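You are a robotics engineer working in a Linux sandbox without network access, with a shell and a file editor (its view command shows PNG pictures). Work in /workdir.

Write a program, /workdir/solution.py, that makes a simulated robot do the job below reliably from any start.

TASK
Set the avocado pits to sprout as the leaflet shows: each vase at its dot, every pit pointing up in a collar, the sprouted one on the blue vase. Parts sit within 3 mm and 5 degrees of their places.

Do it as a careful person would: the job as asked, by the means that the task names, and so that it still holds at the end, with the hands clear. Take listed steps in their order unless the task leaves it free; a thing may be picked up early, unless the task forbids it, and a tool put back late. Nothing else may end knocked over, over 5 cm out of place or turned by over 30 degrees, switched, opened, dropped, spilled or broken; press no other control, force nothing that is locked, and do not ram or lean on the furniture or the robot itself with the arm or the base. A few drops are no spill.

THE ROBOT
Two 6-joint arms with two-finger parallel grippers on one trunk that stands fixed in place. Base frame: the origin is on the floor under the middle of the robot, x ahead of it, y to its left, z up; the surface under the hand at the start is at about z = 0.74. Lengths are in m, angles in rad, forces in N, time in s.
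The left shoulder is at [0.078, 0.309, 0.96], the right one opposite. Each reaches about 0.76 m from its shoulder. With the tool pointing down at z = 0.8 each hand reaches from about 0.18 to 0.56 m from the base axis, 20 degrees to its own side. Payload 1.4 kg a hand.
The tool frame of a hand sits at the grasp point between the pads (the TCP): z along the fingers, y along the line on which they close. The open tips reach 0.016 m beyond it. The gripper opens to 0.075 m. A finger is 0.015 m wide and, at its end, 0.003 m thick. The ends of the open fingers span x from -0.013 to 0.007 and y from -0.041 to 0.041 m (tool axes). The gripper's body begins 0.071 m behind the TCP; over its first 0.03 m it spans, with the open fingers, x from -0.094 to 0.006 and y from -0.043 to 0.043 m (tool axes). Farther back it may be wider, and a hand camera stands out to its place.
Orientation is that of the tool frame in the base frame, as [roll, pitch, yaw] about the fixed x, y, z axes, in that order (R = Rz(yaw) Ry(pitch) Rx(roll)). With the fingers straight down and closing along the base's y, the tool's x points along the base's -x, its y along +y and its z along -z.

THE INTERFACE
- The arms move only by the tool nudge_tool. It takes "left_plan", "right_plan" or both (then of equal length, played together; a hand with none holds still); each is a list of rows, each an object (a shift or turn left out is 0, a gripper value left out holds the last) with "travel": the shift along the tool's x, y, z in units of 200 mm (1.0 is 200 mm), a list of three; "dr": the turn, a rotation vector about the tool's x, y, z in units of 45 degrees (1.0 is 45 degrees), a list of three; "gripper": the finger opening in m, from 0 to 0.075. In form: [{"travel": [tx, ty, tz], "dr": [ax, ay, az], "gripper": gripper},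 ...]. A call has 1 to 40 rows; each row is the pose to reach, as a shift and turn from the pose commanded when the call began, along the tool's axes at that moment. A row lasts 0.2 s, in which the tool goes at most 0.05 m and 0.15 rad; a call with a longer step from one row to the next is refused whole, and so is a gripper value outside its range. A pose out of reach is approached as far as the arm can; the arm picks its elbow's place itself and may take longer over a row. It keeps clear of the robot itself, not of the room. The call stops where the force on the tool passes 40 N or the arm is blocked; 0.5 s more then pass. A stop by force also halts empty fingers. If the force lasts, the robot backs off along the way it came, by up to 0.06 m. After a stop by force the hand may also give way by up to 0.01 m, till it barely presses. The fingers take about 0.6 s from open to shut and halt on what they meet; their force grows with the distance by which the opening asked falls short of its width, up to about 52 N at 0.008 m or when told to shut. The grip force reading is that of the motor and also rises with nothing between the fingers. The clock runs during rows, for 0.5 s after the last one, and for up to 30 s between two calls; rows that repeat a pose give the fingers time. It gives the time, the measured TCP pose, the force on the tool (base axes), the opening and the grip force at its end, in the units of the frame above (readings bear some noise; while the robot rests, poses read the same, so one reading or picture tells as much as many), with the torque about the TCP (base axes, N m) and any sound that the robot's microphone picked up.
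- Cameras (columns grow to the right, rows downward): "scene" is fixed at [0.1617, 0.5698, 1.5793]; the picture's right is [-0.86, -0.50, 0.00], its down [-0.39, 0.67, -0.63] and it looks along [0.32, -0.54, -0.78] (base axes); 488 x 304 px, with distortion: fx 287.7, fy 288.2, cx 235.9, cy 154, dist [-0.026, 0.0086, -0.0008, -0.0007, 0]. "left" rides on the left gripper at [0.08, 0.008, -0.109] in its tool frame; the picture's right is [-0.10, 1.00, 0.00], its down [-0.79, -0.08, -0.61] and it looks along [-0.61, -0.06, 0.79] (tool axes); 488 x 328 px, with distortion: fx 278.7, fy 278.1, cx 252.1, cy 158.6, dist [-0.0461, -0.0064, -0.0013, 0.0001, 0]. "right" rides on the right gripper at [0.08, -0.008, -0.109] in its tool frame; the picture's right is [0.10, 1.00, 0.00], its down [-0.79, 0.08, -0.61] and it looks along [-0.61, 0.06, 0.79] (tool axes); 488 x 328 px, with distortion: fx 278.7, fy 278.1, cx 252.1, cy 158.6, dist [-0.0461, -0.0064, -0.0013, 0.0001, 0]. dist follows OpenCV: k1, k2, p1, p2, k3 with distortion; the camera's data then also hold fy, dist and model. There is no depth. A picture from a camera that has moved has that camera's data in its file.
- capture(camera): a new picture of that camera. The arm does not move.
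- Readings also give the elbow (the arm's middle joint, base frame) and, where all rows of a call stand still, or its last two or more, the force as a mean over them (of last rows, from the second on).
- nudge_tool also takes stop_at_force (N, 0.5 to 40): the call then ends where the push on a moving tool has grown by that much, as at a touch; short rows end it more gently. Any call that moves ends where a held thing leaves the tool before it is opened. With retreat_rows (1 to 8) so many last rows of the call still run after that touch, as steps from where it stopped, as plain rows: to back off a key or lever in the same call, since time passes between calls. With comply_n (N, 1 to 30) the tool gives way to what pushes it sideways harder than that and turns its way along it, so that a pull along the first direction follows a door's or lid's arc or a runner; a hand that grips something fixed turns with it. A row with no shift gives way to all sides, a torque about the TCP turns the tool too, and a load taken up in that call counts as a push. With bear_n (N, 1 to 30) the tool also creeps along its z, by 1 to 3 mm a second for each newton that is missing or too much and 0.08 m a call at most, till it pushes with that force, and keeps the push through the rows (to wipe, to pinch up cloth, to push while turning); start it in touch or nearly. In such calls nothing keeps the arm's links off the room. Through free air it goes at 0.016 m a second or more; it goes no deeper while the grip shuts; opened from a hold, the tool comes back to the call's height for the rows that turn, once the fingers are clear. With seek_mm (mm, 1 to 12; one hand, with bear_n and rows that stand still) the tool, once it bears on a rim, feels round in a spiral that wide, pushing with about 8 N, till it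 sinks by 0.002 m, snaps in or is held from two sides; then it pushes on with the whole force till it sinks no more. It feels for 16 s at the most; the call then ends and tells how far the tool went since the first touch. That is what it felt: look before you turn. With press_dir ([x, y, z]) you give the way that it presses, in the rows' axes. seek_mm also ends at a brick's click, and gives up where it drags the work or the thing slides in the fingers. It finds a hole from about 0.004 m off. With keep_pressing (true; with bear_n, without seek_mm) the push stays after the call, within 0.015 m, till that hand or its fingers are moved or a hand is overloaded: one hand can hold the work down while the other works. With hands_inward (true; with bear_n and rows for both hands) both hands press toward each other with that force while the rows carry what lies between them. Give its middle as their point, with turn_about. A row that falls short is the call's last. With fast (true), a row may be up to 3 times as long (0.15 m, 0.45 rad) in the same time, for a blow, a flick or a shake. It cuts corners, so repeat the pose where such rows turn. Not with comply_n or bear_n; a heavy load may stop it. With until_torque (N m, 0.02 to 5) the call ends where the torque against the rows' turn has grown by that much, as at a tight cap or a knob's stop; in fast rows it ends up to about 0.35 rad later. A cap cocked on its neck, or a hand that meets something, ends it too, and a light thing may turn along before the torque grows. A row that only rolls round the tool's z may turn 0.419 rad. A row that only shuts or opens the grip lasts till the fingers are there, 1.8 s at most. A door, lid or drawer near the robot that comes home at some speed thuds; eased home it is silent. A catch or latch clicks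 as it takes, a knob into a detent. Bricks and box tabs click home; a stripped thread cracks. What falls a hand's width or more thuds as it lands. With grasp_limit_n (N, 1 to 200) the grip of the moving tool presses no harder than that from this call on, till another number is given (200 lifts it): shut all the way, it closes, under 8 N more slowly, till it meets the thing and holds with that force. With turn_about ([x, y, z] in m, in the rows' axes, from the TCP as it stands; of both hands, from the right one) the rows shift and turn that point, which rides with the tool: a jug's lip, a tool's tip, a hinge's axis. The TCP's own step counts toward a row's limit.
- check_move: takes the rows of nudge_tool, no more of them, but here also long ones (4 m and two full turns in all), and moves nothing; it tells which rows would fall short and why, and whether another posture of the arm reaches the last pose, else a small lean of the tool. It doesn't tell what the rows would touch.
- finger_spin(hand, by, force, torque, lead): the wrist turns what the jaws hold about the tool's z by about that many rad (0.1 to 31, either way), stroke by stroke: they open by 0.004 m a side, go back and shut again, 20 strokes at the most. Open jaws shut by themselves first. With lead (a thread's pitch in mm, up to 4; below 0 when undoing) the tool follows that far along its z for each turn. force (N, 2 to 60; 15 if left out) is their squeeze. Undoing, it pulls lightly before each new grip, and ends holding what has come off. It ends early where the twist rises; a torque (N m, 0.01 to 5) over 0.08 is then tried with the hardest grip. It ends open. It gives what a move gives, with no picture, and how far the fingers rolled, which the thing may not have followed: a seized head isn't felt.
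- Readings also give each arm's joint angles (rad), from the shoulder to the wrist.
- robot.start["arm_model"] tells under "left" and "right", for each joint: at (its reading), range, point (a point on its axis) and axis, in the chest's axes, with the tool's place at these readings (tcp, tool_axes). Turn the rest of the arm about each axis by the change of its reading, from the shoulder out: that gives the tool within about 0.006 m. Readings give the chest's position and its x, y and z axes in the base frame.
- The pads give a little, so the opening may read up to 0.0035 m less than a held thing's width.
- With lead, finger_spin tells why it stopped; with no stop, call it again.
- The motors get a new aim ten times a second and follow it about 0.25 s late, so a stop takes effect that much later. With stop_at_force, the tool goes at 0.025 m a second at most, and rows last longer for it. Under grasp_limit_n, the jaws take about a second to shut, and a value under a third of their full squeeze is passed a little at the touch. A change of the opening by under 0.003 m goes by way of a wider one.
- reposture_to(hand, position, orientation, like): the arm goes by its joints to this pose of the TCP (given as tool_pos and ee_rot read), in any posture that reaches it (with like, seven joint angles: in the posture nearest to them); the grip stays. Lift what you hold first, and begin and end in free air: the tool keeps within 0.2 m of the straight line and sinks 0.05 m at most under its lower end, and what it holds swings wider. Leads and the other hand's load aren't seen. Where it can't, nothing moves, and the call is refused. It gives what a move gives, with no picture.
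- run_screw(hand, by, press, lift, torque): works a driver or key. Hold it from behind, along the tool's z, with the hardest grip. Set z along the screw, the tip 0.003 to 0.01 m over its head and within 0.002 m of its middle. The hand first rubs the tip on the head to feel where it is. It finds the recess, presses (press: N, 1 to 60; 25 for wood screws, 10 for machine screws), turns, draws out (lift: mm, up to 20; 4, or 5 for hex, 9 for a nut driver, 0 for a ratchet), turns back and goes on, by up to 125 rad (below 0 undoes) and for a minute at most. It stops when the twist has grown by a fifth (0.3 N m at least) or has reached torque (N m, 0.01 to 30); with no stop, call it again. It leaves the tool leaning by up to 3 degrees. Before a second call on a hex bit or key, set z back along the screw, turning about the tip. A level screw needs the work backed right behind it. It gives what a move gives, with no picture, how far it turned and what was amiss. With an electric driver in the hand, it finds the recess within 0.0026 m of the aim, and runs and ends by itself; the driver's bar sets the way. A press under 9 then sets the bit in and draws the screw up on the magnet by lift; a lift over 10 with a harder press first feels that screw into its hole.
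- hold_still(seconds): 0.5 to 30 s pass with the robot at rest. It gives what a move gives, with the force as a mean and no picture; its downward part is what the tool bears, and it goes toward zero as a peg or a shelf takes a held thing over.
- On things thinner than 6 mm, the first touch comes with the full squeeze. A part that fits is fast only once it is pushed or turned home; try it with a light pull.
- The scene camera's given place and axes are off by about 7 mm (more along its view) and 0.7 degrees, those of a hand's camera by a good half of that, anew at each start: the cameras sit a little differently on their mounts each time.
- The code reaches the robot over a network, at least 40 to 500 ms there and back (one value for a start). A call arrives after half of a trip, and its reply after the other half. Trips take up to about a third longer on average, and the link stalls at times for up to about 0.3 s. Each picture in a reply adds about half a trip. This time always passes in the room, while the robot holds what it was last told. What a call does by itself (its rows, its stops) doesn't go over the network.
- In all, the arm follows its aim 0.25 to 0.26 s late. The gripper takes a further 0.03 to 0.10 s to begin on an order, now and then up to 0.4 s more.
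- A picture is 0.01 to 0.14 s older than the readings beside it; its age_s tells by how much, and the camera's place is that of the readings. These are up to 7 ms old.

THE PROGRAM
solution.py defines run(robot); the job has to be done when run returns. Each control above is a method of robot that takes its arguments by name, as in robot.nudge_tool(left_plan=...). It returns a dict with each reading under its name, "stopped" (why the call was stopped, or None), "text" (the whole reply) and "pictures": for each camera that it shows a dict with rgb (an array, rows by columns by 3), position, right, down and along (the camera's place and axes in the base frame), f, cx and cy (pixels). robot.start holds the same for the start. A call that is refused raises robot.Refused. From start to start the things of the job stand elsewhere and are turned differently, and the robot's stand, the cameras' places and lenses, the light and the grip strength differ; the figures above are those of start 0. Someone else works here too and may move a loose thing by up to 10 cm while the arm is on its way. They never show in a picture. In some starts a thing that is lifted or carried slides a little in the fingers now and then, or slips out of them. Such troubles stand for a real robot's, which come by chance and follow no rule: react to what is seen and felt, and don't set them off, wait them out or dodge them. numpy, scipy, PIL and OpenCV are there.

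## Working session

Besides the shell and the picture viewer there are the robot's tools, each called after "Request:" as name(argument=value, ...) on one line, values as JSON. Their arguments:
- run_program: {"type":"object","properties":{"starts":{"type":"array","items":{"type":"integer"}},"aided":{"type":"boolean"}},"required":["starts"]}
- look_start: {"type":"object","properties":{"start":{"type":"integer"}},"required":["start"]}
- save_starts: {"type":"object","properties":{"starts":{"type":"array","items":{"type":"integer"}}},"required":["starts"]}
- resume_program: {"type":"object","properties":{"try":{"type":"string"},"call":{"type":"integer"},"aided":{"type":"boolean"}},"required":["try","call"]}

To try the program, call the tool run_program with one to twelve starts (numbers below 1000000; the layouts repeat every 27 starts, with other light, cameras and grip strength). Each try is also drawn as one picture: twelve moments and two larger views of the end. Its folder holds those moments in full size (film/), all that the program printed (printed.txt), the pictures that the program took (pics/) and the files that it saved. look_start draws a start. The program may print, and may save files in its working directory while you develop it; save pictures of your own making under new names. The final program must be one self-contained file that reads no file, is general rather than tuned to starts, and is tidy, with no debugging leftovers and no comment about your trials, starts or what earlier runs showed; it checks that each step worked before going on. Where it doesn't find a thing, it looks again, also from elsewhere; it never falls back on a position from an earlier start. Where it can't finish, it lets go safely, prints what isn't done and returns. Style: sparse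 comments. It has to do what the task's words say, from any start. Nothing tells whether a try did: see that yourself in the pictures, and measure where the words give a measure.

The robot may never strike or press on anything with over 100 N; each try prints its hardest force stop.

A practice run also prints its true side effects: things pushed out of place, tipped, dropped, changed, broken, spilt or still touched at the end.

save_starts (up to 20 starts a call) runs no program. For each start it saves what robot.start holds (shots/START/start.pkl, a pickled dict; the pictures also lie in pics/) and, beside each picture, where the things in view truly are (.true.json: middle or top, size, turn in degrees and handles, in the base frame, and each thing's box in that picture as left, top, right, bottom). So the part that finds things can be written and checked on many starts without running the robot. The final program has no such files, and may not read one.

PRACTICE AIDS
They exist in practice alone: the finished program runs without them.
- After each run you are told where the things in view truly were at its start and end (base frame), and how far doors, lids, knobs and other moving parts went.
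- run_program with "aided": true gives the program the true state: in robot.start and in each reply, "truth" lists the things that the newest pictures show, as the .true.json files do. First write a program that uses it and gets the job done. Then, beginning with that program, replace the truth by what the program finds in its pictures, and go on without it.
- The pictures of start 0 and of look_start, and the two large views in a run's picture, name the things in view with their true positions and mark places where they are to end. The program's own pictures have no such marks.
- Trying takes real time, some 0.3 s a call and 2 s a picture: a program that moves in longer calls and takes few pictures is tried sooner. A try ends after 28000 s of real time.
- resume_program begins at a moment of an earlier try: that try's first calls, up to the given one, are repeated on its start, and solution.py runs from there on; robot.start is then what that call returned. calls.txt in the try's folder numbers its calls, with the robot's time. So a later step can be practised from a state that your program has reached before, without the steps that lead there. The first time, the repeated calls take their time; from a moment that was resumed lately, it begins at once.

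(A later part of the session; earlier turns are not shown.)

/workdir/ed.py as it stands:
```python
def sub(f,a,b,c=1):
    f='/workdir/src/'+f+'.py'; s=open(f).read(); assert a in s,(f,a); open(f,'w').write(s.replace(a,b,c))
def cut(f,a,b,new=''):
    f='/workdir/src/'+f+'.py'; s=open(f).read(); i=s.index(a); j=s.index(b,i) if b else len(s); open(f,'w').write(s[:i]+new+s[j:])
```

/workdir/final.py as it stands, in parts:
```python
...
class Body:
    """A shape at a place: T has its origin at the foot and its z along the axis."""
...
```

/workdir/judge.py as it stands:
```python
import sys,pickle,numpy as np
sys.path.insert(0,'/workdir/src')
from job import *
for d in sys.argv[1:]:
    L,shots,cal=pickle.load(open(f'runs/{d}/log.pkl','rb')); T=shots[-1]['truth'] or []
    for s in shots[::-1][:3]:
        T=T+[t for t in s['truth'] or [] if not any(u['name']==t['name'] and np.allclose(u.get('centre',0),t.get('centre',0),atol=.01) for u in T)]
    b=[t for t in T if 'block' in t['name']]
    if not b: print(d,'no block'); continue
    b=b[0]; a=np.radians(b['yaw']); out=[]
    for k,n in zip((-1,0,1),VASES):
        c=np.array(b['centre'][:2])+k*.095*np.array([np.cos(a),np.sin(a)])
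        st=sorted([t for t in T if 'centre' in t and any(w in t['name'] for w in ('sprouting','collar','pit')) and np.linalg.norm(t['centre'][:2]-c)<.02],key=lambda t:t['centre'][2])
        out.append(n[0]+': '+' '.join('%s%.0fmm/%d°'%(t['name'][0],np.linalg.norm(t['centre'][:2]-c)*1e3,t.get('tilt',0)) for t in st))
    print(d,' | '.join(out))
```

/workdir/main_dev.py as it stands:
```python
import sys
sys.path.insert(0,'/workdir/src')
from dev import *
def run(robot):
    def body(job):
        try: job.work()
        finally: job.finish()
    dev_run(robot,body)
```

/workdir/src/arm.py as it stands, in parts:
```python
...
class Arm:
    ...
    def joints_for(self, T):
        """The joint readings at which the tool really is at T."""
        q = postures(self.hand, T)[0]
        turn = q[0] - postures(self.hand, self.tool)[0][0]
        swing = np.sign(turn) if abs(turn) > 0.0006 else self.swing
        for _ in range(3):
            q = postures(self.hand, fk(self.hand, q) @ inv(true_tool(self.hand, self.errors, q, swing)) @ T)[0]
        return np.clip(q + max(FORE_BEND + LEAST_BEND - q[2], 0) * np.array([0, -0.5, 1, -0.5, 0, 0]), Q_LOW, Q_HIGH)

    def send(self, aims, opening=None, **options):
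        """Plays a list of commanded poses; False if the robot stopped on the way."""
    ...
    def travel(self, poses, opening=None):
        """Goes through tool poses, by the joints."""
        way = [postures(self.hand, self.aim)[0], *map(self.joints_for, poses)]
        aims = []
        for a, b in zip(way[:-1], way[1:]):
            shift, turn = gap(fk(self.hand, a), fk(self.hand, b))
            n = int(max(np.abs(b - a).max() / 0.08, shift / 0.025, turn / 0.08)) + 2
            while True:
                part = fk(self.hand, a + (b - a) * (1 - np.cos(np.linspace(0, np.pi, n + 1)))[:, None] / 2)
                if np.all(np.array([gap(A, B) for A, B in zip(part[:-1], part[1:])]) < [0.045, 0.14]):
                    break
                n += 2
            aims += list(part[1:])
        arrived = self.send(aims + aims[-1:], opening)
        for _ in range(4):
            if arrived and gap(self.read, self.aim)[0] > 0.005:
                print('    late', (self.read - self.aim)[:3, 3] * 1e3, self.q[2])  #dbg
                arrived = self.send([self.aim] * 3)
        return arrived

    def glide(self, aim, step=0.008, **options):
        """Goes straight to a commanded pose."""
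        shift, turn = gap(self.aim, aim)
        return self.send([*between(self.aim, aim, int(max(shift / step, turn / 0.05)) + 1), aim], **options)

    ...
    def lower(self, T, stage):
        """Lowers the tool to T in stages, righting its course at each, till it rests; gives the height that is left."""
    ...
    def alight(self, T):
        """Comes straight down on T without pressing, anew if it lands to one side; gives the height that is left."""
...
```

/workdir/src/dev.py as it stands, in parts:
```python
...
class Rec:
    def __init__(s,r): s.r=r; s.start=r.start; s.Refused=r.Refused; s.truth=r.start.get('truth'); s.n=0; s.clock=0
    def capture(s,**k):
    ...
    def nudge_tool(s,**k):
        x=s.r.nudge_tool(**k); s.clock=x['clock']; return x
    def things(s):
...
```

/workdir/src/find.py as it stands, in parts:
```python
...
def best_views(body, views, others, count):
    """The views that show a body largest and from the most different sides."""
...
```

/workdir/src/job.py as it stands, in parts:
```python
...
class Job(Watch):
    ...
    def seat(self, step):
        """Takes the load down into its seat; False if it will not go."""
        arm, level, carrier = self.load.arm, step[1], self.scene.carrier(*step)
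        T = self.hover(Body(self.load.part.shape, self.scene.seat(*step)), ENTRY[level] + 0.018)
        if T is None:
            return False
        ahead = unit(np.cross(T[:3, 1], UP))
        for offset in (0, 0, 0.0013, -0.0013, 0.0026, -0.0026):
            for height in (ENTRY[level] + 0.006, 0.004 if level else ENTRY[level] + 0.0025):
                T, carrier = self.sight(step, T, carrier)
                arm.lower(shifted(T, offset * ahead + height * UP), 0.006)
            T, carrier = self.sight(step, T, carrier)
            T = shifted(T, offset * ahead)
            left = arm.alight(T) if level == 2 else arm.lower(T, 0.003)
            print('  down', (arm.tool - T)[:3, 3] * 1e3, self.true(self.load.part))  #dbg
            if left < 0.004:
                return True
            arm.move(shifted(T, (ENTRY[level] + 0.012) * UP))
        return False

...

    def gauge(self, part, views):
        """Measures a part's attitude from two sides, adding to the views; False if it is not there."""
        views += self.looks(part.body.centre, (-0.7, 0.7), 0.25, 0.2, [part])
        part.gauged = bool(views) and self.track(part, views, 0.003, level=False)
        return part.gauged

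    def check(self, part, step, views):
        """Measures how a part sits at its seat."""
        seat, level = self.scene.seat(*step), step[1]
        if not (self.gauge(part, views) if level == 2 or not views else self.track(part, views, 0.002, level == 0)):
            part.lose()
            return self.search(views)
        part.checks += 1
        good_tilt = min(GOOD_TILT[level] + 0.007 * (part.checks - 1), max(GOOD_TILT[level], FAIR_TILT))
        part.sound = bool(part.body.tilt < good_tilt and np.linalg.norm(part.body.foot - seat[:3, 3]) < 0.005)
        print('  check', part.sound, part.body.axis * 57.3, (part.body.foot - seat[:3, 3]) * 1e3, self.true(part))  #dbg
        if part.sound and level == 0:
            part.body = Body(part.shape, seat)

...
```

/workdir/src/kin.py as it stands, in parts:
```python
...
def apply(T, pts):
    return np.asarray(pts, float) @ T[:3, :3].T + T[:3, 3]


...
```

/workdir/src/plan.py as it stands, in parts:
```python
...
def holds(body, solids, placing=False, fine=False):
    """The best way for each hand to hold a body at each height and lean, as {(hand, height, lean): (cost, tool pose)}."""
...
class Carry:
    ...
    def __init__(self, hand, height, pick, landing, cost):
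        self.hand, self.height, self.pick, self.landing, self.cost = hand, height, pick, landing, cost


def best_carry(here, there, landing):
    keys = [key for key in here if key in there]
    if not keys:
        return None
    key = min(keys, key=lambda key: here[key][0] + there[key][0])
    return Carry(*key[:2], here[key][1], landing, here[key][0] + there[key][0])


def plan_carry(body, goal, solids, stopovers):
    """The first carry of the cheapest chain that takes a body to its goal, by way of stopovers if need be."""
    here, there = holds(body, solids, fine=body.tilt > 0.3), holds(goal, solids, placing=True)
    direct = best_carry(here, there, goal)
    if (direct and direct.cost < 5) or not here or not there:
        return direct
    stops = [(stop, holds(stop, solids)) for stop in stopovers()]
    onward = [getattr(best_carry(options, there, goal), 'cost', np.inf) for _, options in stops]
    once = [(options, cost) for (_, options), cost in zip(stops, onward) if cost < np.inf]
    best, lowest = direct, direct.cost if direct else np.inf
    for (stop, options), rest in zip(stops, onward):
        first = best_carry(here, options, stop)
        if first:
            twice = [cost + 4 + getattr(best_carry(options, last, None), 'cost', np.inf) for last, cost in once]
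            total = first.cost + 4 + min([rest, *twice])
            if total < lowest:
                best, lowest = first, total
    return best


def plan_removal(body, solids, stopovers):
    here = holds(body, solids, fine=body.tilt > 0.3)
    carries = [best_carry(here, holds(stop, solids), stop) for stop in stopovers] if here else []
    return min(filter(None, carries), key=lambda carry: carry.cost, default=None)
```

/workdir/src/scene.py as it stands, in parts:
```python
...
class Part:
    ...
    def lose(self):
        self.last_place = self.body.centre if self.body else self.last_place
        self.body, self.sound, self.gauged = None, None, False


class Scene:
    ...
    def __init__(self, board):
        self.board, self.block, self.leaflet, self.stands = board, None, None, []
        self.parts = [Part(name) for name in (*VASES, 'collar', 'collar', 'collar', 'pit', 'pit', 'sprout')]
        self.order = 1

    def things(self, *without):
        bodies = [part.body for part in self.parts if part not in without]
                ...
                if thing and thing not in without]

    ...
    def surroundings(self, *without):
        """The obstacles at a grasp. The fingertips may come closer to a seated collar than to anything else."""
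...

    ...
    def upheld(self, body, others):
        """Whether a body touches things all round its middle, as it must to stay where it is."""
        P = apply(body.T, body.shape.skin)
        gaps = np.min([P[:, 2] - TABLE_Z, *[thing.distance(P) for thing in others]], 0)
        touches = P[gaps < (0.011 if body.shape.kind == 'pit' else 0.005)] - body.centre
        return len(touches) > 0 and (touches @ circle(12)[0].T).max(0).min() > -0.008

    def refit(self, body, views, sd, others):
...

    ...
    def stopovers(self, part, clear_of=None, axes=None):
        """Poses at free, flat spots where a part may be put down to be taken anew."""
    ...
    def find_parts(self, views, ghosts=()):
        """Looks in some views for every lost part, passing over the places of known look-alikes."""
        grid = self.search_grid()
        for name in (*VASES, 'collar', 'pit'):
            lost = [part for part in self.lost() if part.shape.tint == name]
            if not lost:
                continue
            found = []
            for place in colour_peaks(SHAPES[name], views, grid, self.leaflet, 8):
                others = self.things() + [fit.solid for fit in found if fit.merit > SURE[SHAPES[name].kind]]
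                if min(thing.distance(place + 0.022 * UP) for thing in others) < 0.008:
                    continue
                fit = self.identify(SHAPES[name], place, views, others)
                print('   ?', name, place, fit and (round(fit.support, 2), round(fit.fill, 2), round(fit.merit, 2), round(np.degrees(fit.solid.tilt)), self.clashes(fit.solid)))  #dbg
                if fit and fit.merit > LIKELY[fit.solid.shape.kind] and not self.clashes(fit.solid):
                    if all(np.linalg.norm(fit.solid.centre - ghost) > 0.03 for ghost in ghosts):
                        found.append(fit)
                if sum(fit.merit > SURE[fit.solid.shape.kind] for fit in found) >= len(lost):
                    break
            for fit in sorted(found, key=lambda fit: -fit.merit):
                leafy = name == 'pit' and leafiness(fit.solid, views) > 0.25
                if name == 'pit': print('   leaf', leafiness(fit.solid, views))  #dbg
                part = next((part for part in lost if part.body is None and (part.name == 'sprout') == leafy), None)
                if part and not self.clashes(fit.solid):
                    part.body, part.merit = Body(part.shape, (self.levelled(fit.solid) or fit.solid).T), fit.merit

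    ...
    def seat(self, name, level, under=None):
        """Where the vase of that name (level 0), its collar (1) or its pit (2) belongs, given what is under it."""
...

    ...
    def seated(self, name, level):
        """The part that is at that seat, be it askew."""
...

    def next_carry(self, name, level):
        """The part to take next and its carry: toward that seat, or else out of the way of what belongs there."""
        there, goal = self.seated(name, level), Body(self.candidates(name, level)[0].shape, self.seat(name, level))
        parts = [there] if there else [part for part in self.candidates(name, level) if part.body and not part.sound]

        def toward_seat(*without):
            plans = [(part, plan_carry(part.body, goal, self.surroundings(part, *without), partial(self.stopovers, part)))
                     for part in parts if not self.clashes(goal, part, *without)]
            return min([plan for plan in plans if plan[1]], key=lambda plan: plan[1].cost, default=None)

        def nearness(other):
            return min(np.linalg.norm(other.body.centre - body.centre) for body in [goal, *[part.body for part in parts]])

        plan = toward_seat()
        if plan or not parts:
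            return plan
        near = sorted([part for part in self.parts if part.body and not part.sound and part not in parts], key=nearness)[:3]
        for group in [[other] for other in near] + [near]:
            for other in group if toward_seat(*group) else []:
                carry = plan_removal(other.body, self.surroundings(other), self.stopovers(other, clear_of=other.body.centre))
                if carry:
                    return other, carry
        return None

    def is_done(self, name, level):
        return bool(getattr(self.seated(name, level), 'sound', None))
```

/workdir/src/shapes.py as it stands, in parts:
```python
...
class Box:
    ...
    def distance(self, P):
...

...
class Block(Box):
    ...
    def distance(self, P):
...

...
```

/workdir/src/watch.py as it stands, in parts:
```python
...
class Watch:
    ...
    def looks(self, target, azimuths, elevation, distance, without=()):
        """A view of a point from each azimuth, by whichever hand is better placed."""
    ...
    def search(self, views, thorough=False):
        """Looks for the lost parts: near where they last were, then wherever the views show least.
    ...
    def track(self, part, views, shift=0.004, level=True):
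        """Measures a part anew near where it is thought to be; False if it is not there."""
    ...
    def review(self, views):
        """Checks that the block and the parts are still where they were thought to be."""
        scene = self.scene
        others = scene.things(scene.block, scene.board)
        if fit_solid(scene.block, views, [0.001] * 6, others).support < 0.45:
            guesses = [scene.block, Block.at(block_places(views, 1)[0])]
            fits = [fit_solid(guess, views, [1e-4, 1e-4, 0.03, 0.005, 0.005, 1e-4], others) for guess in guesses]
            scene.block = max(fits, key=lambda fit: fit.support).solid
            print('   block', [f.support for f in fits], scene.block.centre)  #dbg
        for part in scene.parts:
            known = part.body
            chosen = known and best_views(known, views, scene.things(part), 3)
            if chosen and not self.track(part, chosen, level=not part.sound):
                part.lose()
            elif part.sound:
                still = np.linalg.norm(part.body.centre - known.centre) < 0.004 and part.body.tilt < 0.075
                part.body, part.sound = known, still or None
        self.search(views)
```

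```bash
cd /workdir; export OMP_NUM_THREADS=1 OPENBLAS_NUM_THREADS=1; python - <<'E'
from ed import *
sub('scene',"""        P = apply(body.T, body.shape.skin)
        return P[:, 2].min() < TABLE_Z - 0.005 or any(thing.distance(P).min() < -0.006 for thing in self.things(*without))
""","""        P, things = apply(body.T, body.shape.skin), self.things(*without)
        return P[:, 2].min() < TABLE_Z - 0.005 or any(
            thing.distance(P).min() < -0.006 or np.median(thing.distance(P)) < 0.002 for thing in things)
""")
sub('plan',"        self.hand, self.height, self.pick, self.landing, self.cost = hand, height, pick, landing, cost\n","        self.hand, self.height, self.pick, self.landing, self.cost = hand, height, pick, landing, cost\n")
cut('plan',"    best, lowest = direct","def plan_removal",'''    chains = [direct]
    for (stop, options), rest in zip(stops, onward):
        first = best_carry(here, options, stop)
        if first:
            twice = [cost + 4 + getattr(best_carry(options, last, None), 'cost', np.inf) for last, cost in once]
            first.cost += 4 + min([rest, *twice])
            chains.append(first)
    return cheapest(chains)


''')
sub('plan',"def best_carry(","""def cheapest(carries):
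    return min([carry for carry in carries if carry and carry.cost < np.inf], key=lambda carry: carry.cost, default=None)


def best_carry(""")
cut('plan',"    carries = [best_carry(here, holds(stop",None,"""    return cheapest([best_carry(here, holds(stop, solids), stop) for stop in stopovers] if here else [])
""")
# stacks
sub('scene',"    def next_carry(self",'''    def stack(self, name):
        return list(filter(None, (self.seated(name, level) for level in range(3))))

    def stack_of(self, part):
        return next((stack for stack in map(self.stack, VASES) if part in stack), [part])

    def free_seats(self, tint):
        """The empty seats that a part of this tint could be sitting in."""
        steps = [(name, len(self.stack(name))) for name in VASES if self.order]
        return [self.seat(name, level) for name, level in steps if (name, 'collar', 'pit', None)[level] == tint]

    def removal(self, part):
        carry = plan_removal(part.body, self.surroundings(part), self.stopovers(part, clear_of=part.body.centre))
        return carry and (part, carry)

    def next_carry(self''')
sub('scene',"        self.order = 1\n","        self.order = 0\n")
sub('scene',"""        plan = toward_seat()
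""","""        if there and there is not self.stack(name)[-1]:
            return self.removal(self.stack(name)[-1])
        plan = toward_seat()
""")
cut('scene',"                carry = plan_removal(other.body","    def is_done",'''                plan = self.removal(other)
                if plan:
                    return plan
        return None

''')
sub('scene',"""            found = []
            for place in colour_peaks""","""            at_seats = [Body(SHAPES[name], seat) for seat in self.free_seats(name)]
            chosen = [(body, best_views(body, views, self.things(), 3)) for body in at_seats]
            found = [self.refit(body, seen, [0.05] * 3 + [0.003] * 3, self.things()) for body, seen in chosen if seen]
            found = [fit for fit in found if fit.merit > 0.8 * SURE[SHAPES[name].kind]]
            for place in colour_peaks""")
cut('watch',"        for part in scene.parts:\n            known = part.body",None,'''        stacks = [scene.stack(name) for name in VASES]
        for stack in stacks + [[part] for part in scene.parts if part.body and part not in sum(stacks, [])]:
            for part in stack[::-1]:
                if self.still_there(part, views):
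                    part.sound = part.sound if part is stack[-1] else None
                    break
                part.lose()
        self.search(views)

    def still_there(self, part, views):
        """Whether a part is where it was. One that seems to have stirred in its seat is marked for a new check."""
        known = part.body
        chosen = best_views(known, views, self.scene.things(part), 3)
        if chosen and not self.track(part, chosen, level=not part.sound or part.shape.kind == 'vase'):
            return self.gauge(part, [])
        if part.sound:
            still = np.linalg.norm(part.body.centre - known.centre) < 0.006 and part.body.tilt < 0.075
            part.body, part.sound = known, still or None
        return True

    def gauge(self, part, views):
        """Measures a part from two sides, adding to the views; False if it is not there."""
        views += self.looks(part.body.centre, (-0.7, 0.7), 0.25, 0.2, self.scene.stack_of(part))
        part.gauged, part.sound = False, None
        part.gauged = bool(views) and self.track(part, views, 0.003, level=part.shape.kind == 'vase')
        return part.gauged
''')
cut('job',"    def gauge(self","    def check(self")
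sub('job',"seat[:3, 3]) < 0.005)","seat[:3, 3]) < 0.007)")
sub('job',"left = arm.alight(T) if level == 2 else arm.lower(T, 0.003)","left = arm.alight(T) if level else arm.lower(T, 0.003)")
sub('arm',"""        for _ in range(4):
            if arrived and gap(self.read, self.aim)[0] > 0.005:""","""        for _ in range(3):
            if arrived and gap(self.read, self.aim)[0] > 0.006:""")
E
grep -h late runs/025*/full.txt | head -20; awk '/blue., 2.*left/{f=1} f' runs/025_start0/full.txt | grep -v "lower\|^$\|  at \|route" | head -32 | cut -c1-190; python t8.py 0 3 4 19
```

```text
[13]    late [-3.5  -1.72 -3.38] 0.934
    late [-3.5  -1.82 -3.48] 0.9330356618364439
    late [-3.6  -1.82 -3.58] 0.9336406688831367
    late [-3.7  -1.32 -3.38] 0.9355201100132624
[28]    late [-2.43  1.62 -4.18] 1.291488346598797
    late [-2.53  1.62 -4.28] 1.292
    late [-2.53  1.62 -4.38] 1.292
    late [-2.53  1.62 -4.38] 1.292
[245]    late [-2.73 -1.39 -6.05] 1.4985531842979727
    late [-2.33 -1.39 -5.35] 1.4977962854711921
    late [-2.23 -1.39 -5.25] 1.4974523248474076
    late [-2.23 -1.39 -5.15] 1.4974177136489852
    late [11.58  3.43 18.67] 1.3353277708045397
    late [11.58  3.43 18.57] 1.3354135170384156
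    late [11.58  3.43 18.57] 1.3354135170384156
    late [11.48  3.43 18.47] 1.335841899472991
[275]    late [-3.58 -2.03 -4.08] 1.2339329103209973
    late [-3.58 -2.03 -4.08] 1.2339329103209973
    late [-3.58 -2.03 -4.18] 1.234045858634464
    late [-3.68 -1.93 -4.18] 1.2342390109224668
 ('blue', 2) sprout left cost 7.6 h 0.021 lean 55 direct t 760
    track sprout [(64, 0.84, 0.63, 1.7), (64, 0.7, 0.61, 2.2)] [-4.08 -0.51 -0.33]
[143]    track sprout [(87, 0.91, 0.34, 1.4), (87, 0.91, 0.34, 1.7)] [-0.72  0.93 -1.07]
    shut 0.0342 [-0.19 -0.2  -0.52]
    in hand [(85, 0.92, [-0.3, -0.0, 0.4, -1.8, 0.3, -0.4]), (85, 0.93, [-0.3, 0.9, 0.4, -1.9, 0.3, -0.3])] 0.0342
[145]    in hand [(85, 0.91, [-2.1, -0.0, 3.0, -0.7, -0.2, -0.1]), (85, 0.91, [-2.1, -0.8, 2.9, -0.8, -0.2, 0.0])] 0.0333
[146]    under 182 0.55 [ 0.08 -0.37 -0.97] False
    in hand [(85, 0.92, [-2.2, -0.0, 3.1, -0.7, -0.2, -0.0]), (84, 0.92, [-2.2, -0.3, 3.1, -0.8, -0.2, 0.1])] 0.0333
[148]    under 163 0.58 [ 0.5  -0.37 -0.43] False
    in hand [(47, 0.84, [-1.7, -0.1, 2.5, -0.4, -0.2, -0.3]), (46, 0.81, [-1.7, -2.1, 2.3, -1.1, -0.3, 0.5])] 0.0333
[150]    under 128 0.31 [ 0.51 -0.64 -0.93] False
[151]      alight [-0.24 -0.5   1.38] [-0.3  0.2 -0.2]
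      alight [ 0.35 -0.13  0.42] [-1.3 -0.2 -0.7]
    track sprout [(150, 0.88, 0.75, 1.8)] [ 2.46 -1.15 -0.11]
    track orange [(75, 0.55, 0.76, 2.2)] [-0.49 -0.62 -5.64]
[155]    track green [(69, 0.72, 0.88, 1.8)] [ 0.06  0.61 -2.18]
[157]    track blue [(86, 0.74, 0.65, 1.1)] [ 0.03  0.94 -2.47]
[159]    track collar [(152, 0.77, 0.56, 1.2)] [0.54 0.71 2.99]
[161]    track collar [(161, 0.79, 0.56, 0.3)] [ 1.98  0.74 -0.57]
[163]    track collar [(131, 0.73, 0.63, 1.6)] [ 1.39 -2.61  0.01]
[165]    track pit [(69, 0.75, 0.67, 3.1)] [-1.12 -0.78  1.78]
[167]    track pit [(73, 0.78, 0.78, 0.1)] [-2.41 -0.97  2.8 ]
[169]    track sprout [(89, 0.78, 0.74, 1.8)] [-0.45  1.94  0.14]
    track orange [(96, 0.61, 0.81, 1.2)] [-0.03 -0.45 -2.85]
[173]  check True [ 1.07 -0.6  57.29] [-0.68 -0.09 -2.84] [('orange', [0.654, -0.102, 0.799], 0), ('white', [0.654, -0.103, 0.837], 0)]
    track orange [(75, 0.56, 0.78, 1.4)] [-0.49 -0.88 -6.01]
[175]    track green [(77, 0.66, 0.88, 2.2)] [-0.31  0.63 -2.6 ]
[177]    track blue [(88, 0.71, 0.67, 1.6)] [-0.39  0.76 -2.3 ]
[179]    track collar [(154, 0.77, 0.55, 1.2)] [0.19 0.51 3.09]
[181]    track collar [(160, 0.76, 0.56, 0.3)] [ 1.86  0.38 -0.49]
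[183]    track collar [(132, 0.69, 0.62, 0.6)] [ 0.49 -2.49  0.53]
[185]    track pit [(66, 0.77, 0.68, 3.1)] [-1.38 -1.06  1.92]
    route 0.018 4
    route 0.02 5
    route 0.018 4
3 b0:bL>89 7.5 10s
4  3s
    route 0.02 5
    route 0.018 4
    route 0.018 4
    route 0.018 4
19 o0:oL 5.1 7s
```

```bash
cd /workdir; python - <<'E'
from ed import *
cut('arm',"        arrived = self.send(aims + aims[-1:], opening)","    def glide",'''        if not self.send(aims + aims[-1:], opening):
            return False
        if gap(self.read, self.aim)[0] > 0.006:
            print('    late', (self.read - self.aim)[:3, 3] * 1e3, self.q[2])  #dbg
            self.send([self.aim] * 5)
        held_back = np.linalg.norm(np.maximum((self.read - self.aim)[:3, 3], [-1, -1, 0])) > 0.011
        if held_back:
            self.send(aims[::-1][:8])
        return not held_back

''')
sub('dev',"        x=s.r.nudge_tool(**k); s.clock=x['clock']; return x","        assert s.clock<s.limit,'time'\n        x=s.r.nudge_tool(**k); s.clock=x['clock']; return x")
sub('dev',"s.n=0; s.clock=0","s.n=0; s.clock=0; s.limit=1700")
E
cp main_dev.py solution.py
```

```text
(no output)
```

Request:
run_program(starts=[0,5,6,16,19,20], aided=true)

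```text
start 0: the program ran to its end; ended at 915 s after 545 calls; force stops 0; side effects: none; picture: runs/026_start0/film.png
truly, at the start (base frame, m): stone vase block middle [0.664, -0.008, 0.767], turned 84.0 degrees; orange sprouting vase middle [0.512, 0.235, 0.787], turned 92.0 degrees; white pit collar middle [0.497, 0.07, 0.765], turned -23.0 degrees; plain avocado pit middle [0.496, -0.256, 0.781], turned -90.0 degrees; green sprouting vase middle [0.391, 0.1, 0.785], turned 157.0 degrees; white pit collar middle [0.384, -0.015, 0.753], turned -131.0 degrees; plain avocado pit middle [0.576, -0.321, 0.781], turned -90.0 degrees; blue sprouting vase middle [0.583, 0.376, 0.764], turned -178.0 degrees; white pit collar middle [0.406, -0.156, 0.754], turned -19.0 degrees; sprouted avocado pit middle [0.656, -0.256, 0.801], turned -90.0 degrees; red tape gun middle [0.424, 0.619, 0.769], turned 10.0 degrees; short slate board middle [0.574, -0.046, 0.751], turned -90.0 degrees; brown carton right bottom flap middle [0.265, 0.79, 0.744], turned to -0.0 degrees (shut 90.0, open 0.0); brown carton right wall middle [0.35, 0.79, 0.744], turned to 2.0 degrees (shut 90.0, open 0.0); brown carton back bottom flap middle [0.261, 0.825, 0.751], turned to 0.0 degrees (shut 90.0, open 0.0)
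truly, at the end (base frame, m): stone vase block middle [0.664, -0.008, 0.767], turned 84.0 degrees; orange sprouting vase middle [0.653, -0.101, 0.799], turned 50.0 degrees; white pit collar middle [0.654, -0.101, 0.837], turned -45.0 degrees; plain avocado pit middle [0.663, -0.007, 0.878], turned -68.0 degrees; green sprouting vase middle [0.665, -0.007, 0.809], turned 130.0 degrees; white pit collar middle [0.663, -0.007, 0.857], turned -144.0 degrees; plain avocado pit middle [0.654, -0.101, 0.858], turned -75.0 degrees; blue sprouting vase middle [0.675, 0.087, 0.819], turned 47.0 degrees; white pit collar middle [0.674, 0.088, 0.877], turned -27.0 degrees; sprouted avocado pit middle [0.674, 0.088, 0.919], turned -88.0 degrees; red tape gun middle [0.424, 0.619, 0.769], turned 10.0 degrees
truly, parts that move: brown carton right bottom flap turns from 90 (shut) to 0 (open) degrees: -0 at the start, -0 to -0 on the way, -0 at the end; brown carton right wall turns from 90 (shut) to 0 (open) degrees: 2 at the start, 2 to 2 on the way, 2 at the end; brown carton back bottom flap turns from 90 (shut) to 0 (open) degrees: 0 at the start, 0 to 0 on the way, 0 at the end
cpu 38 pics 136 done 111111111 trouble 0 [160]    track sprout [(87, 0.79, 0.73, 1.1)] [0.01 0.92 0.9

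start 5: the program ran to its end; ended at 554 s after 370 calls; force stops 0; side effects: none; picture: runs/026_start5/film.png
truly, at the start (base frame, m): stone vase block middle [0.605, -0.05, 0.767], turned -90.0 degrees; orange sprouting vase middle [0.538, 0.236, 0.787], turned 103.0 degrees; white pit collar middle [0.401, 0.061, 0.753], turned 12.0 degrees; plain avocado pit middle [0.496, -0.26, 0.781], turned -90.0 degrees; green sprouting vase middle [0.452, 0.182, 0.797], turned 94.0 degrees; white pit collar middle [0.429, -0.063, 0.765], turned 129.0 degrees; plain avocado pit middle [0.576, -0.325, 0.781], turned -90.0 degrees; blue sprouting vase middle [0.658, 0.243, 0.807], turned 6.0 degrees; white pit collar middle [0.409, -0.169, 0.759], turned -23.0 degrees; sprouted avocado pit middle [0.656, -0.26, 0.801], turned -90.0 degrees; short slate board middle [0.575, -0.05, 0.751], turned -90.0 degrees
truly, at the end (base frame, m): stone vase block middle [0.605, -0.05, 0.767], turned -90.0 degrees; orange sprouting vase middle [0.605, 0.045, 0.799], turned 108.0 degrees; white pit collar middle [0.607, -0.049, 0.857], turned 17.0 degrees; plain avocado pit middle [0.608, -0.049, 0.878], turned -77.0 degrees; green sprouting vase middle [0.606, -0.049, 0.809], turned 68.0 degrees; white pit collar middle [0.605, 0.045, 0.837], turned 145.0 degrees; plain avocado pit middle [0.605, 0.045, 0.858], turned -58.0 degrees; blue sprouting vase middle [0.606, -0.145, 0.819], turned -10.0 degrees; white pit collar middle [0.606, -0.145, 0.877], turned -118.0 degrees; sprouted avocado pit middle [0.606, -0.144, 0.919], turned -61.0 degrees
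truly, parts that move: brown carton right bottom flap turns from 90 (shut) to 0 (open) degrees: -0 at the start, -0 to -0 on the way, -0 at the end
cpu 27 pics 96 done 111111111 trouble 0 [117]    track sprout [(92, 0.72, 0.68, 1.7)] [0.61 0.03 0.5

start 6: the program ran to its end; ended at 705 s after 447 calls; force stops 0; side effects: none; picture: runs/026_start6/film.png
truly, at the start (base frame, m): stone vase block middle [0.555, 0.044, 0.767], turned -90.0 degrees; orange sprouting vase middle [0.513, 0.41, 0.775], turned 89.0 degrees; white pit collar middle [0.359, 0.22, 0.758], turned 130.0 degrees; plain avocado pit middle [0.444, -0.165, 0.781], turned -91.0 degrees; green sprouting vase middle [0.441, 0.24, 0.797], turned -90.0 degrees; white pit collar middle [0.386, 0.048, 0.765], turned -172.0 degrees; plain avocado pit middle [0.523, -0.231, 0.781], turned -91.0 degrees; blue sprouting vase middle [0.592, 0.462, 0.764], turned -177.0 degrees; white pit collar middle [0.462, -0.05, 0.765], turned -126.0 degrees; sprouted avocado pit middle [0.604, -0.166, 0.801], turned -91.0 degrees; short slate board middle [0.525, 0.044, 0.751], turned -90.0 degrees; red tape gun middle [0.374, 0.719, 0.769], turned 10.0 degrees
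truly, at the end (base frame, m): stone vase block middle [0.555, 0.044, 0.767], turned -90.0 degrees; orange sprouting vase middle [0.556, 0.139, 0.799], turned 65.0 degrees; white pit collar middle [0.556, -0.051, 0.877], turned 131.0 degrees; plain avocado pit middle [0.556, 0.139, 0.858], turned -59.0 degrees; green sprouting vase middle [0.555, 0.044, 0.809], turned -104.0 degrees; white pit collar middle [0.556, 0.139, 0.837], turned -150.0 degrees; plain avocado pit middle [0.556, 0.045, 0.878], turned -43.0 degrees; blue sprouting vase middle [0.555, -0.051, 0.819], turned 45.0 degrees; white pit collar middle [0.556, 0.045, 0.857], turned -120.0 degrees; sprouted avocado pit middle [0.556, -0.051, 0.919], turned -68.0 degrees; red tape gun middle [0.374, 0.719, 0.769], turned 10.0 degrees
cpu 42 pics 110 done 111111111 trouble 0 [134]    track sprout [(48, 0.85, 0.72, 1.6)] [ 0.95 -0.72

start 16: the program ran to its end; ended at 588 s after 357 calls; force stops 0; side effects: none; picture: runs/026_start16/film.png
truly, at the start (base frame, m): stone vase block middle [0.552, -0.01, 0.767], turned -100.0 degrees; orange sprouting vase middle [0.526, 0.273, 0.787], turned -149.0 degrees; white pit collar middle [0.424, 0.115, 0.765], turned 178.0 degrees; plain avocado pit middle [0.438, -0.204, 0.781], turned -87.0 degrees; green sprouting vase middle [0.376, 0.209, 0.797], turned 107.0 degrees; white pit collar middle [0.318, 0.054, 0.753], turned -106.0 degrees; plain avocado pit middle [0.522, -0.264, 0.781], turned -87.0 degrees; blue sprouting vase middle [0.69, 0.297, 0.791], turned 116.0 degrees; white pit collar middle [0.377, -0.103, 0.765], turned -164.0 degrees; sprouted avocado pit middle [0.598, -0.195, 0.801], turned -87.0 degrees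; short slate board middle [0.506, 0.01, 0.751], turned -87.0 degrees
truly, at the end (base frame, m): stone vase block middle [0.552, -0.01, 0.767], turned -100.0 degrees; orange sprouting vase middle [0.57, 0.083, 0.799], turned -172.0 degrees; white pit collar middle [0.554, -0.01, 0.857], turned 158.0 degrees; plain avocado pit middle [0.571, 0.082, 0.858], turned -59.0 degrees; green sprouting vase middle [0.553, -0.01, 0.809], turned 77.0 degrees; white pit collar middle [0.536, -0.104, 0.877], turned -121.0 degrees; plain avocado pit middle [0.554, -0.01, 0.878], turned -66.0 degrees; blue sprouting vase middle [0.536, -0.105, 0.819], turned 83.0 degrees; white pit collar middle [0.571, 0.082, 0.837], turned -135.0 degrees; sprouted avocado pit middle [0.535, -0.104, 0.919], turned -74.0 degrees; red tape gun middle [0.374, 0.669, 0.769], turned 10.0 degrees
cpu 29 pics 90 done 111111111 trouble 0 [103]    track sprout [(94, 0.68, 0.75, 2.8)] [0.92 0.52 0.2

start 19: the program ran to its end; ended at 733 s after 399 calls; force stops 0; side effects: none; picture: runs/026_start19/film.png
truly, at the start (base frame, m): stone vase block middle [0.595, 0.092, 0.767], turned -78.0 degrees; orange sprouting vase middle [0.572, 0.444, 0.764], turned -177.0 degrees; white pit collar middle [0.338, 0.222, 0.753], turned -33.0 degrees; plain avocado pit middle [0.439, -0.16, 0.781], turned -91.0 degrees; green sprouting vase middle [0.452, 0.279, 0.797], turned 144.0 degrees; white pit collar middle [0.391, 0.115, 0.765], turned -80.0 degrees; plain avocado pit middle [0.518, -0.226, 0.781], turned -91.0 degrees; blue sprouting vase middle [0.615, 0.318, 0.807], turned -91.0 degrees; white pit collar middle [0.403, -0.028, 0.765], turned -154.0 degrees; sprouted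 avocado pit middle [0.6, -0.162, 0.801], turned -91.0 degrees; red tape gun middle [0.374, 0.719, 0.769], turned 10.0 degrees
truly, at the end (base frame, m): stone vase block middle [0.595, 0.092, 0.767], turned -78.0 degrees; orange sprouting vase middle [0.576, 0.185, 0.799], turned 106.0 degrees; white pit collar middle [0.617, 0.0, 0.877], turned -43.0 degrees; plain avocado pit middle [0.576, 0.185, 0.858], turned -55.0 degrees; green sprouting vase middle [0.595, 0.093, 0.809], turned 122.0 degrees; white pit collar middle [0.576, 0.185, 0.837], turned -62.0 degrees; plain avocado pit middle [0.596, 0.093, 0.878], turned -65.0 degrees; blue sprouting vase middle [0.616, 0.0, 0.819], turned -118.0 degrees; white pit collar middle [0.596, 0.093, 0.857], turned -135.0 degrees; sprouted avocado pit middle [0.619, -0.001, 0.919], turned -72.0 degrees; red tape gun middle [0.374, 0.719, 0.769], turned 10.0 degrees
cpu 27 pics 99 done 111111111 trouble 0 [117]    track sprout [(87, 0.79, 0.71, 3.4)] [0.12 0.77 0.6

start 20: the program ran to its end; ended at 691 s after 424 calls; force stops 0; side effects: none; picture: runs/026_start20/film.png
truly, at the start (base frame, m): stone vase block middle [0.621, 0.102, 0.767], turned -90.0 degrees; orange sprouting vase middle [0.525, 0.32, 0.787], turned -90.0 degrees; white pit collar middle [0.454, 0.228, 0.765], turned 96.0 degrees; plain avocado pit middle [0.445, -0.16, 0.781], turned -90.0 degrees; green sprouting vase middle [0.31, 0.306, 0.764], turned -91.0 degrees; white pit collar middle [0.46, 0.054, 0.765], turned 143.0 degrees; plain avocado pit middle [0.526, -0.225, 0.781], turned -90.0 degrees; blue sprouting vase middle [0.554, 0.404, 0.795], turned 133.0 degrees; white pit collar middle [0.418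, -0.027, 0.765], turned -6.0 degrees; sprouted avocado pit middle [0.606, -0.16, 0.801], turned -90.0 degrees; red tape gun middle [0.374, 0.719, 0.769], turned 10.0 degrees
truly, at the end (base frame, m): stone vase block middle [0.621, 0.102, 0.767], turned -90.0 degrees; orange sprouting vase middle [0.622, 0.198, 0.799], turned -98.0 degrees; white pit collar middle [0.623, 0.198, 0.837], turned 96.0 degrees; plain avocado pit middle [0.623, 0.198, 0.858], turned -46.0 degrees; green sprouting vase middle [0.622, 0.102, 0.809], turned 80.0 degrees; white pit collar middle [0.622, 0.101, 0.857], turned 155.0 degrees; plain avocado pit middle [0.622, 0.101, 0.878], turned -33.0 degrees; blue sprouting vase middle [0.62, 0.008, 0.819], turned 97.0 degrees; white pit collar middle [0.621, 0.009, 0.877], turned 7.0 degrees; sprouted avocado pit middle [0.622, 0.009, 0.919], turned -71.0 degrees; red tape gun middle [0.374, 0.719, 0.769], turned 10.0 degrees
cpu 37 pics 111 done 111111111 trouble 0 [129]    track sprout [(107, 0.74, 0.64, 1.4)] [-0.47 -0.92
```

```bash
cd /workdir; python judge.py $(cd runs; ls -d 026*)
```

```text
026_start0 o: o2mm/0° w1mm/0° p1mm/2° | g: g1mm/0° w1mm/0° p1mm/2° | b: b1mm/0° w2mm/0° s2mm/2°
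026_start16 o: o2mm/0° w3mm/0° p3mm/2° | g: g1mm/0° w2mm/0° p2mm/1° | b: b2mm/0° w1mm/0° s1mm/3°
026_start19 o: o1mm/0° w1mm/0° p1mm/4° | g: g1mm/0° w1mm/0° p1mm/3° | b: b2mm/0° w2mm/0° s4mm/3°
026_start20 o: o1mm/0° w2mm/0° p2mm/1° | g: g1mm/0° w1mm/0° p1mm/3° | b: b1mm/0° w2mm/0° s2mm/2°
026_start5 o: o0mm/0° w0mm/0° p0mm/1° | g: g1mm/0° w2mm/0° p3mm/1° | b: b1mm/0° w1mm/0° s1mm/1°
026_start6 o: o1mm/0° w1mm/0° p1mm/1° | g: g0mm/0° w1mm/0° p1mm/2° | b: b0mm/0° w1mm/0° s1mm/1°
```

```bash
cd /workdir; ls; wc -l src/*.py; cat build.py; cat main_dev.py; cat brief.sh; cat judge.py
```

```text
an1.pkl
an1.py
an10.py
an11.py
an12.py
an13.py
an14.py
an15.py
an16.py
an2.pkl
an2.py
an20.py
an21.py
an3.py
an4.py
an5.py
an6.py
an7.py
an8.py
an9.py
brief.sh
build.py
ed.py
exp1.py
final.py
judge.py
main_dev.py
pics
runs
sheet.py
shots
solution.py
src
src_bak1
src_bak2
start0
t1.py
t10.py
t11.py
t2.py
t3.py
t4.py
t5.py
t6.py
t7.py
t8.py
t9.py
truths.txt
util.py
v
   140 src/arm.py
    31 src/bot0.py
   111 src/calib.py
    53 src/dev.py
    33 src/exp.py
   124 src/find.py
   258 src/job.py
   127 src/kin.py
   143 src/parts.py
   241 src/plan.py
   273 src/scene.py
   173 src/shapes.py
   250 src/vision.py
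   233 src/watch.py
  2190 total
import re,sys
mods='kin vision shapes parts calib arm find plan scene watch job'.split()
head='''"""Sets avocado pits to sprout: three vases in the block, a collar on each, and a pit upright in each collar.

The hand cameras are calibrated on the fingers, the slate board and the block. Every part is found by fitting its
outline to pictures, measured again before it is taken and while it is held, and checked once it is in its seat.
"""
from contextlib import suppress
from functools import partial

import cv2
import numpy as np
from scipy.ndimage import distance_transform_edt, gaussian_filter1d, maximum_filter
from scipy.spatial.transform import Rotation
'''
titles=dict(kin='Geometry and kinematics',vision='Pictures and edge fitting',shapes='The gripper and the fixtures',parts='The parts',calib='Calibration',arm='Arm motion',find='Finding things in pictures',plan='Planning ways and grasps',scene='The scene',watch='Looking',job='The job')
out=[head]
for m in mods:
    L=[l for l in open(f'/workdir/src/{m}.py').read().split('\n') if not l.endswith('#dbg') and not re.match(r'(from \S+ )?import ',l)]
    body=re.sub(r'\n\n\n(    )',r'\n\n\1','\n'.join(L).strip('\n'))
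    out.append('\n\n# ---- %s ----\n\n%s\n'%(titles[m],body))
open(sys.argv[1] if sys.argv[1:] else '/workdir/solution.py','w').write(''.join(out))
import sys
sys.path.insert(0,'/workdir/src')
from dev import *
def run(robot):
    def body(job):
        try: job.work()
        finally: job.finish()
    dev_run(robot,body)
#!/bin/bash
for d in "$@"; do echo "== $d"; grep -E "^ ?\(|check False|STOP|TROUBLE|search|Error|Trouble|block" runs/$d/full.txt | sed -E "s/, \('[a-z]+', \[[^]]*\], [0-9]+\)\]$/]/; s/ +/ /g; s/; the commanded pose is now the measured one//; s/ cost / /; s/direct //; s/stopped in //" | tr -d "'" | cut -c1-130; done
import sys,pickle,numpy as np
sys.path.insert(0,'/workdir/src')
from job import *
for d in sys.argv[1:]:
    L,shots,cal=pickle.load(open(f'runs/{d}/log.pkl','rb')); T=shots[-1]['truth'] or []
    for s in shots[::-1][:3]:
        T=T+[t for t in s['truth'] or [] if not any(u['name']==t['name'] and np.allclose(u.get('centre',0),t.get('centre',0),atol=.01) for u in T)]
    b=[t for t in T if 'block' in t['name']]
    if not b: print(d,'no block'); continue
    b=b[0]; a=np.radians(b['yaw']); out=[]
    for k,n in zip((-1,0,1),VASES):
        c=np.array(b['centre'][:2])+k*.095*np.array([np.cos(a),np.sin(a)])
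        st=sorted([t for t in T if 'centre' in t and any(w in t['name'] for w in ('sprouting','collar','pit')) and np.linalg.norm(t['centre'][:2]-c)<.02],key=lambda t:t['centre'][2])
        out.append(n[0]+': '+' '.join('%s%.0fmm/%d°'%(t['name'][0],np.linalg.norm(t['centre'][:2]-c)*1e3,t.get('tilt',0)) for t in st))
    print(d,' | '.join(out))
```

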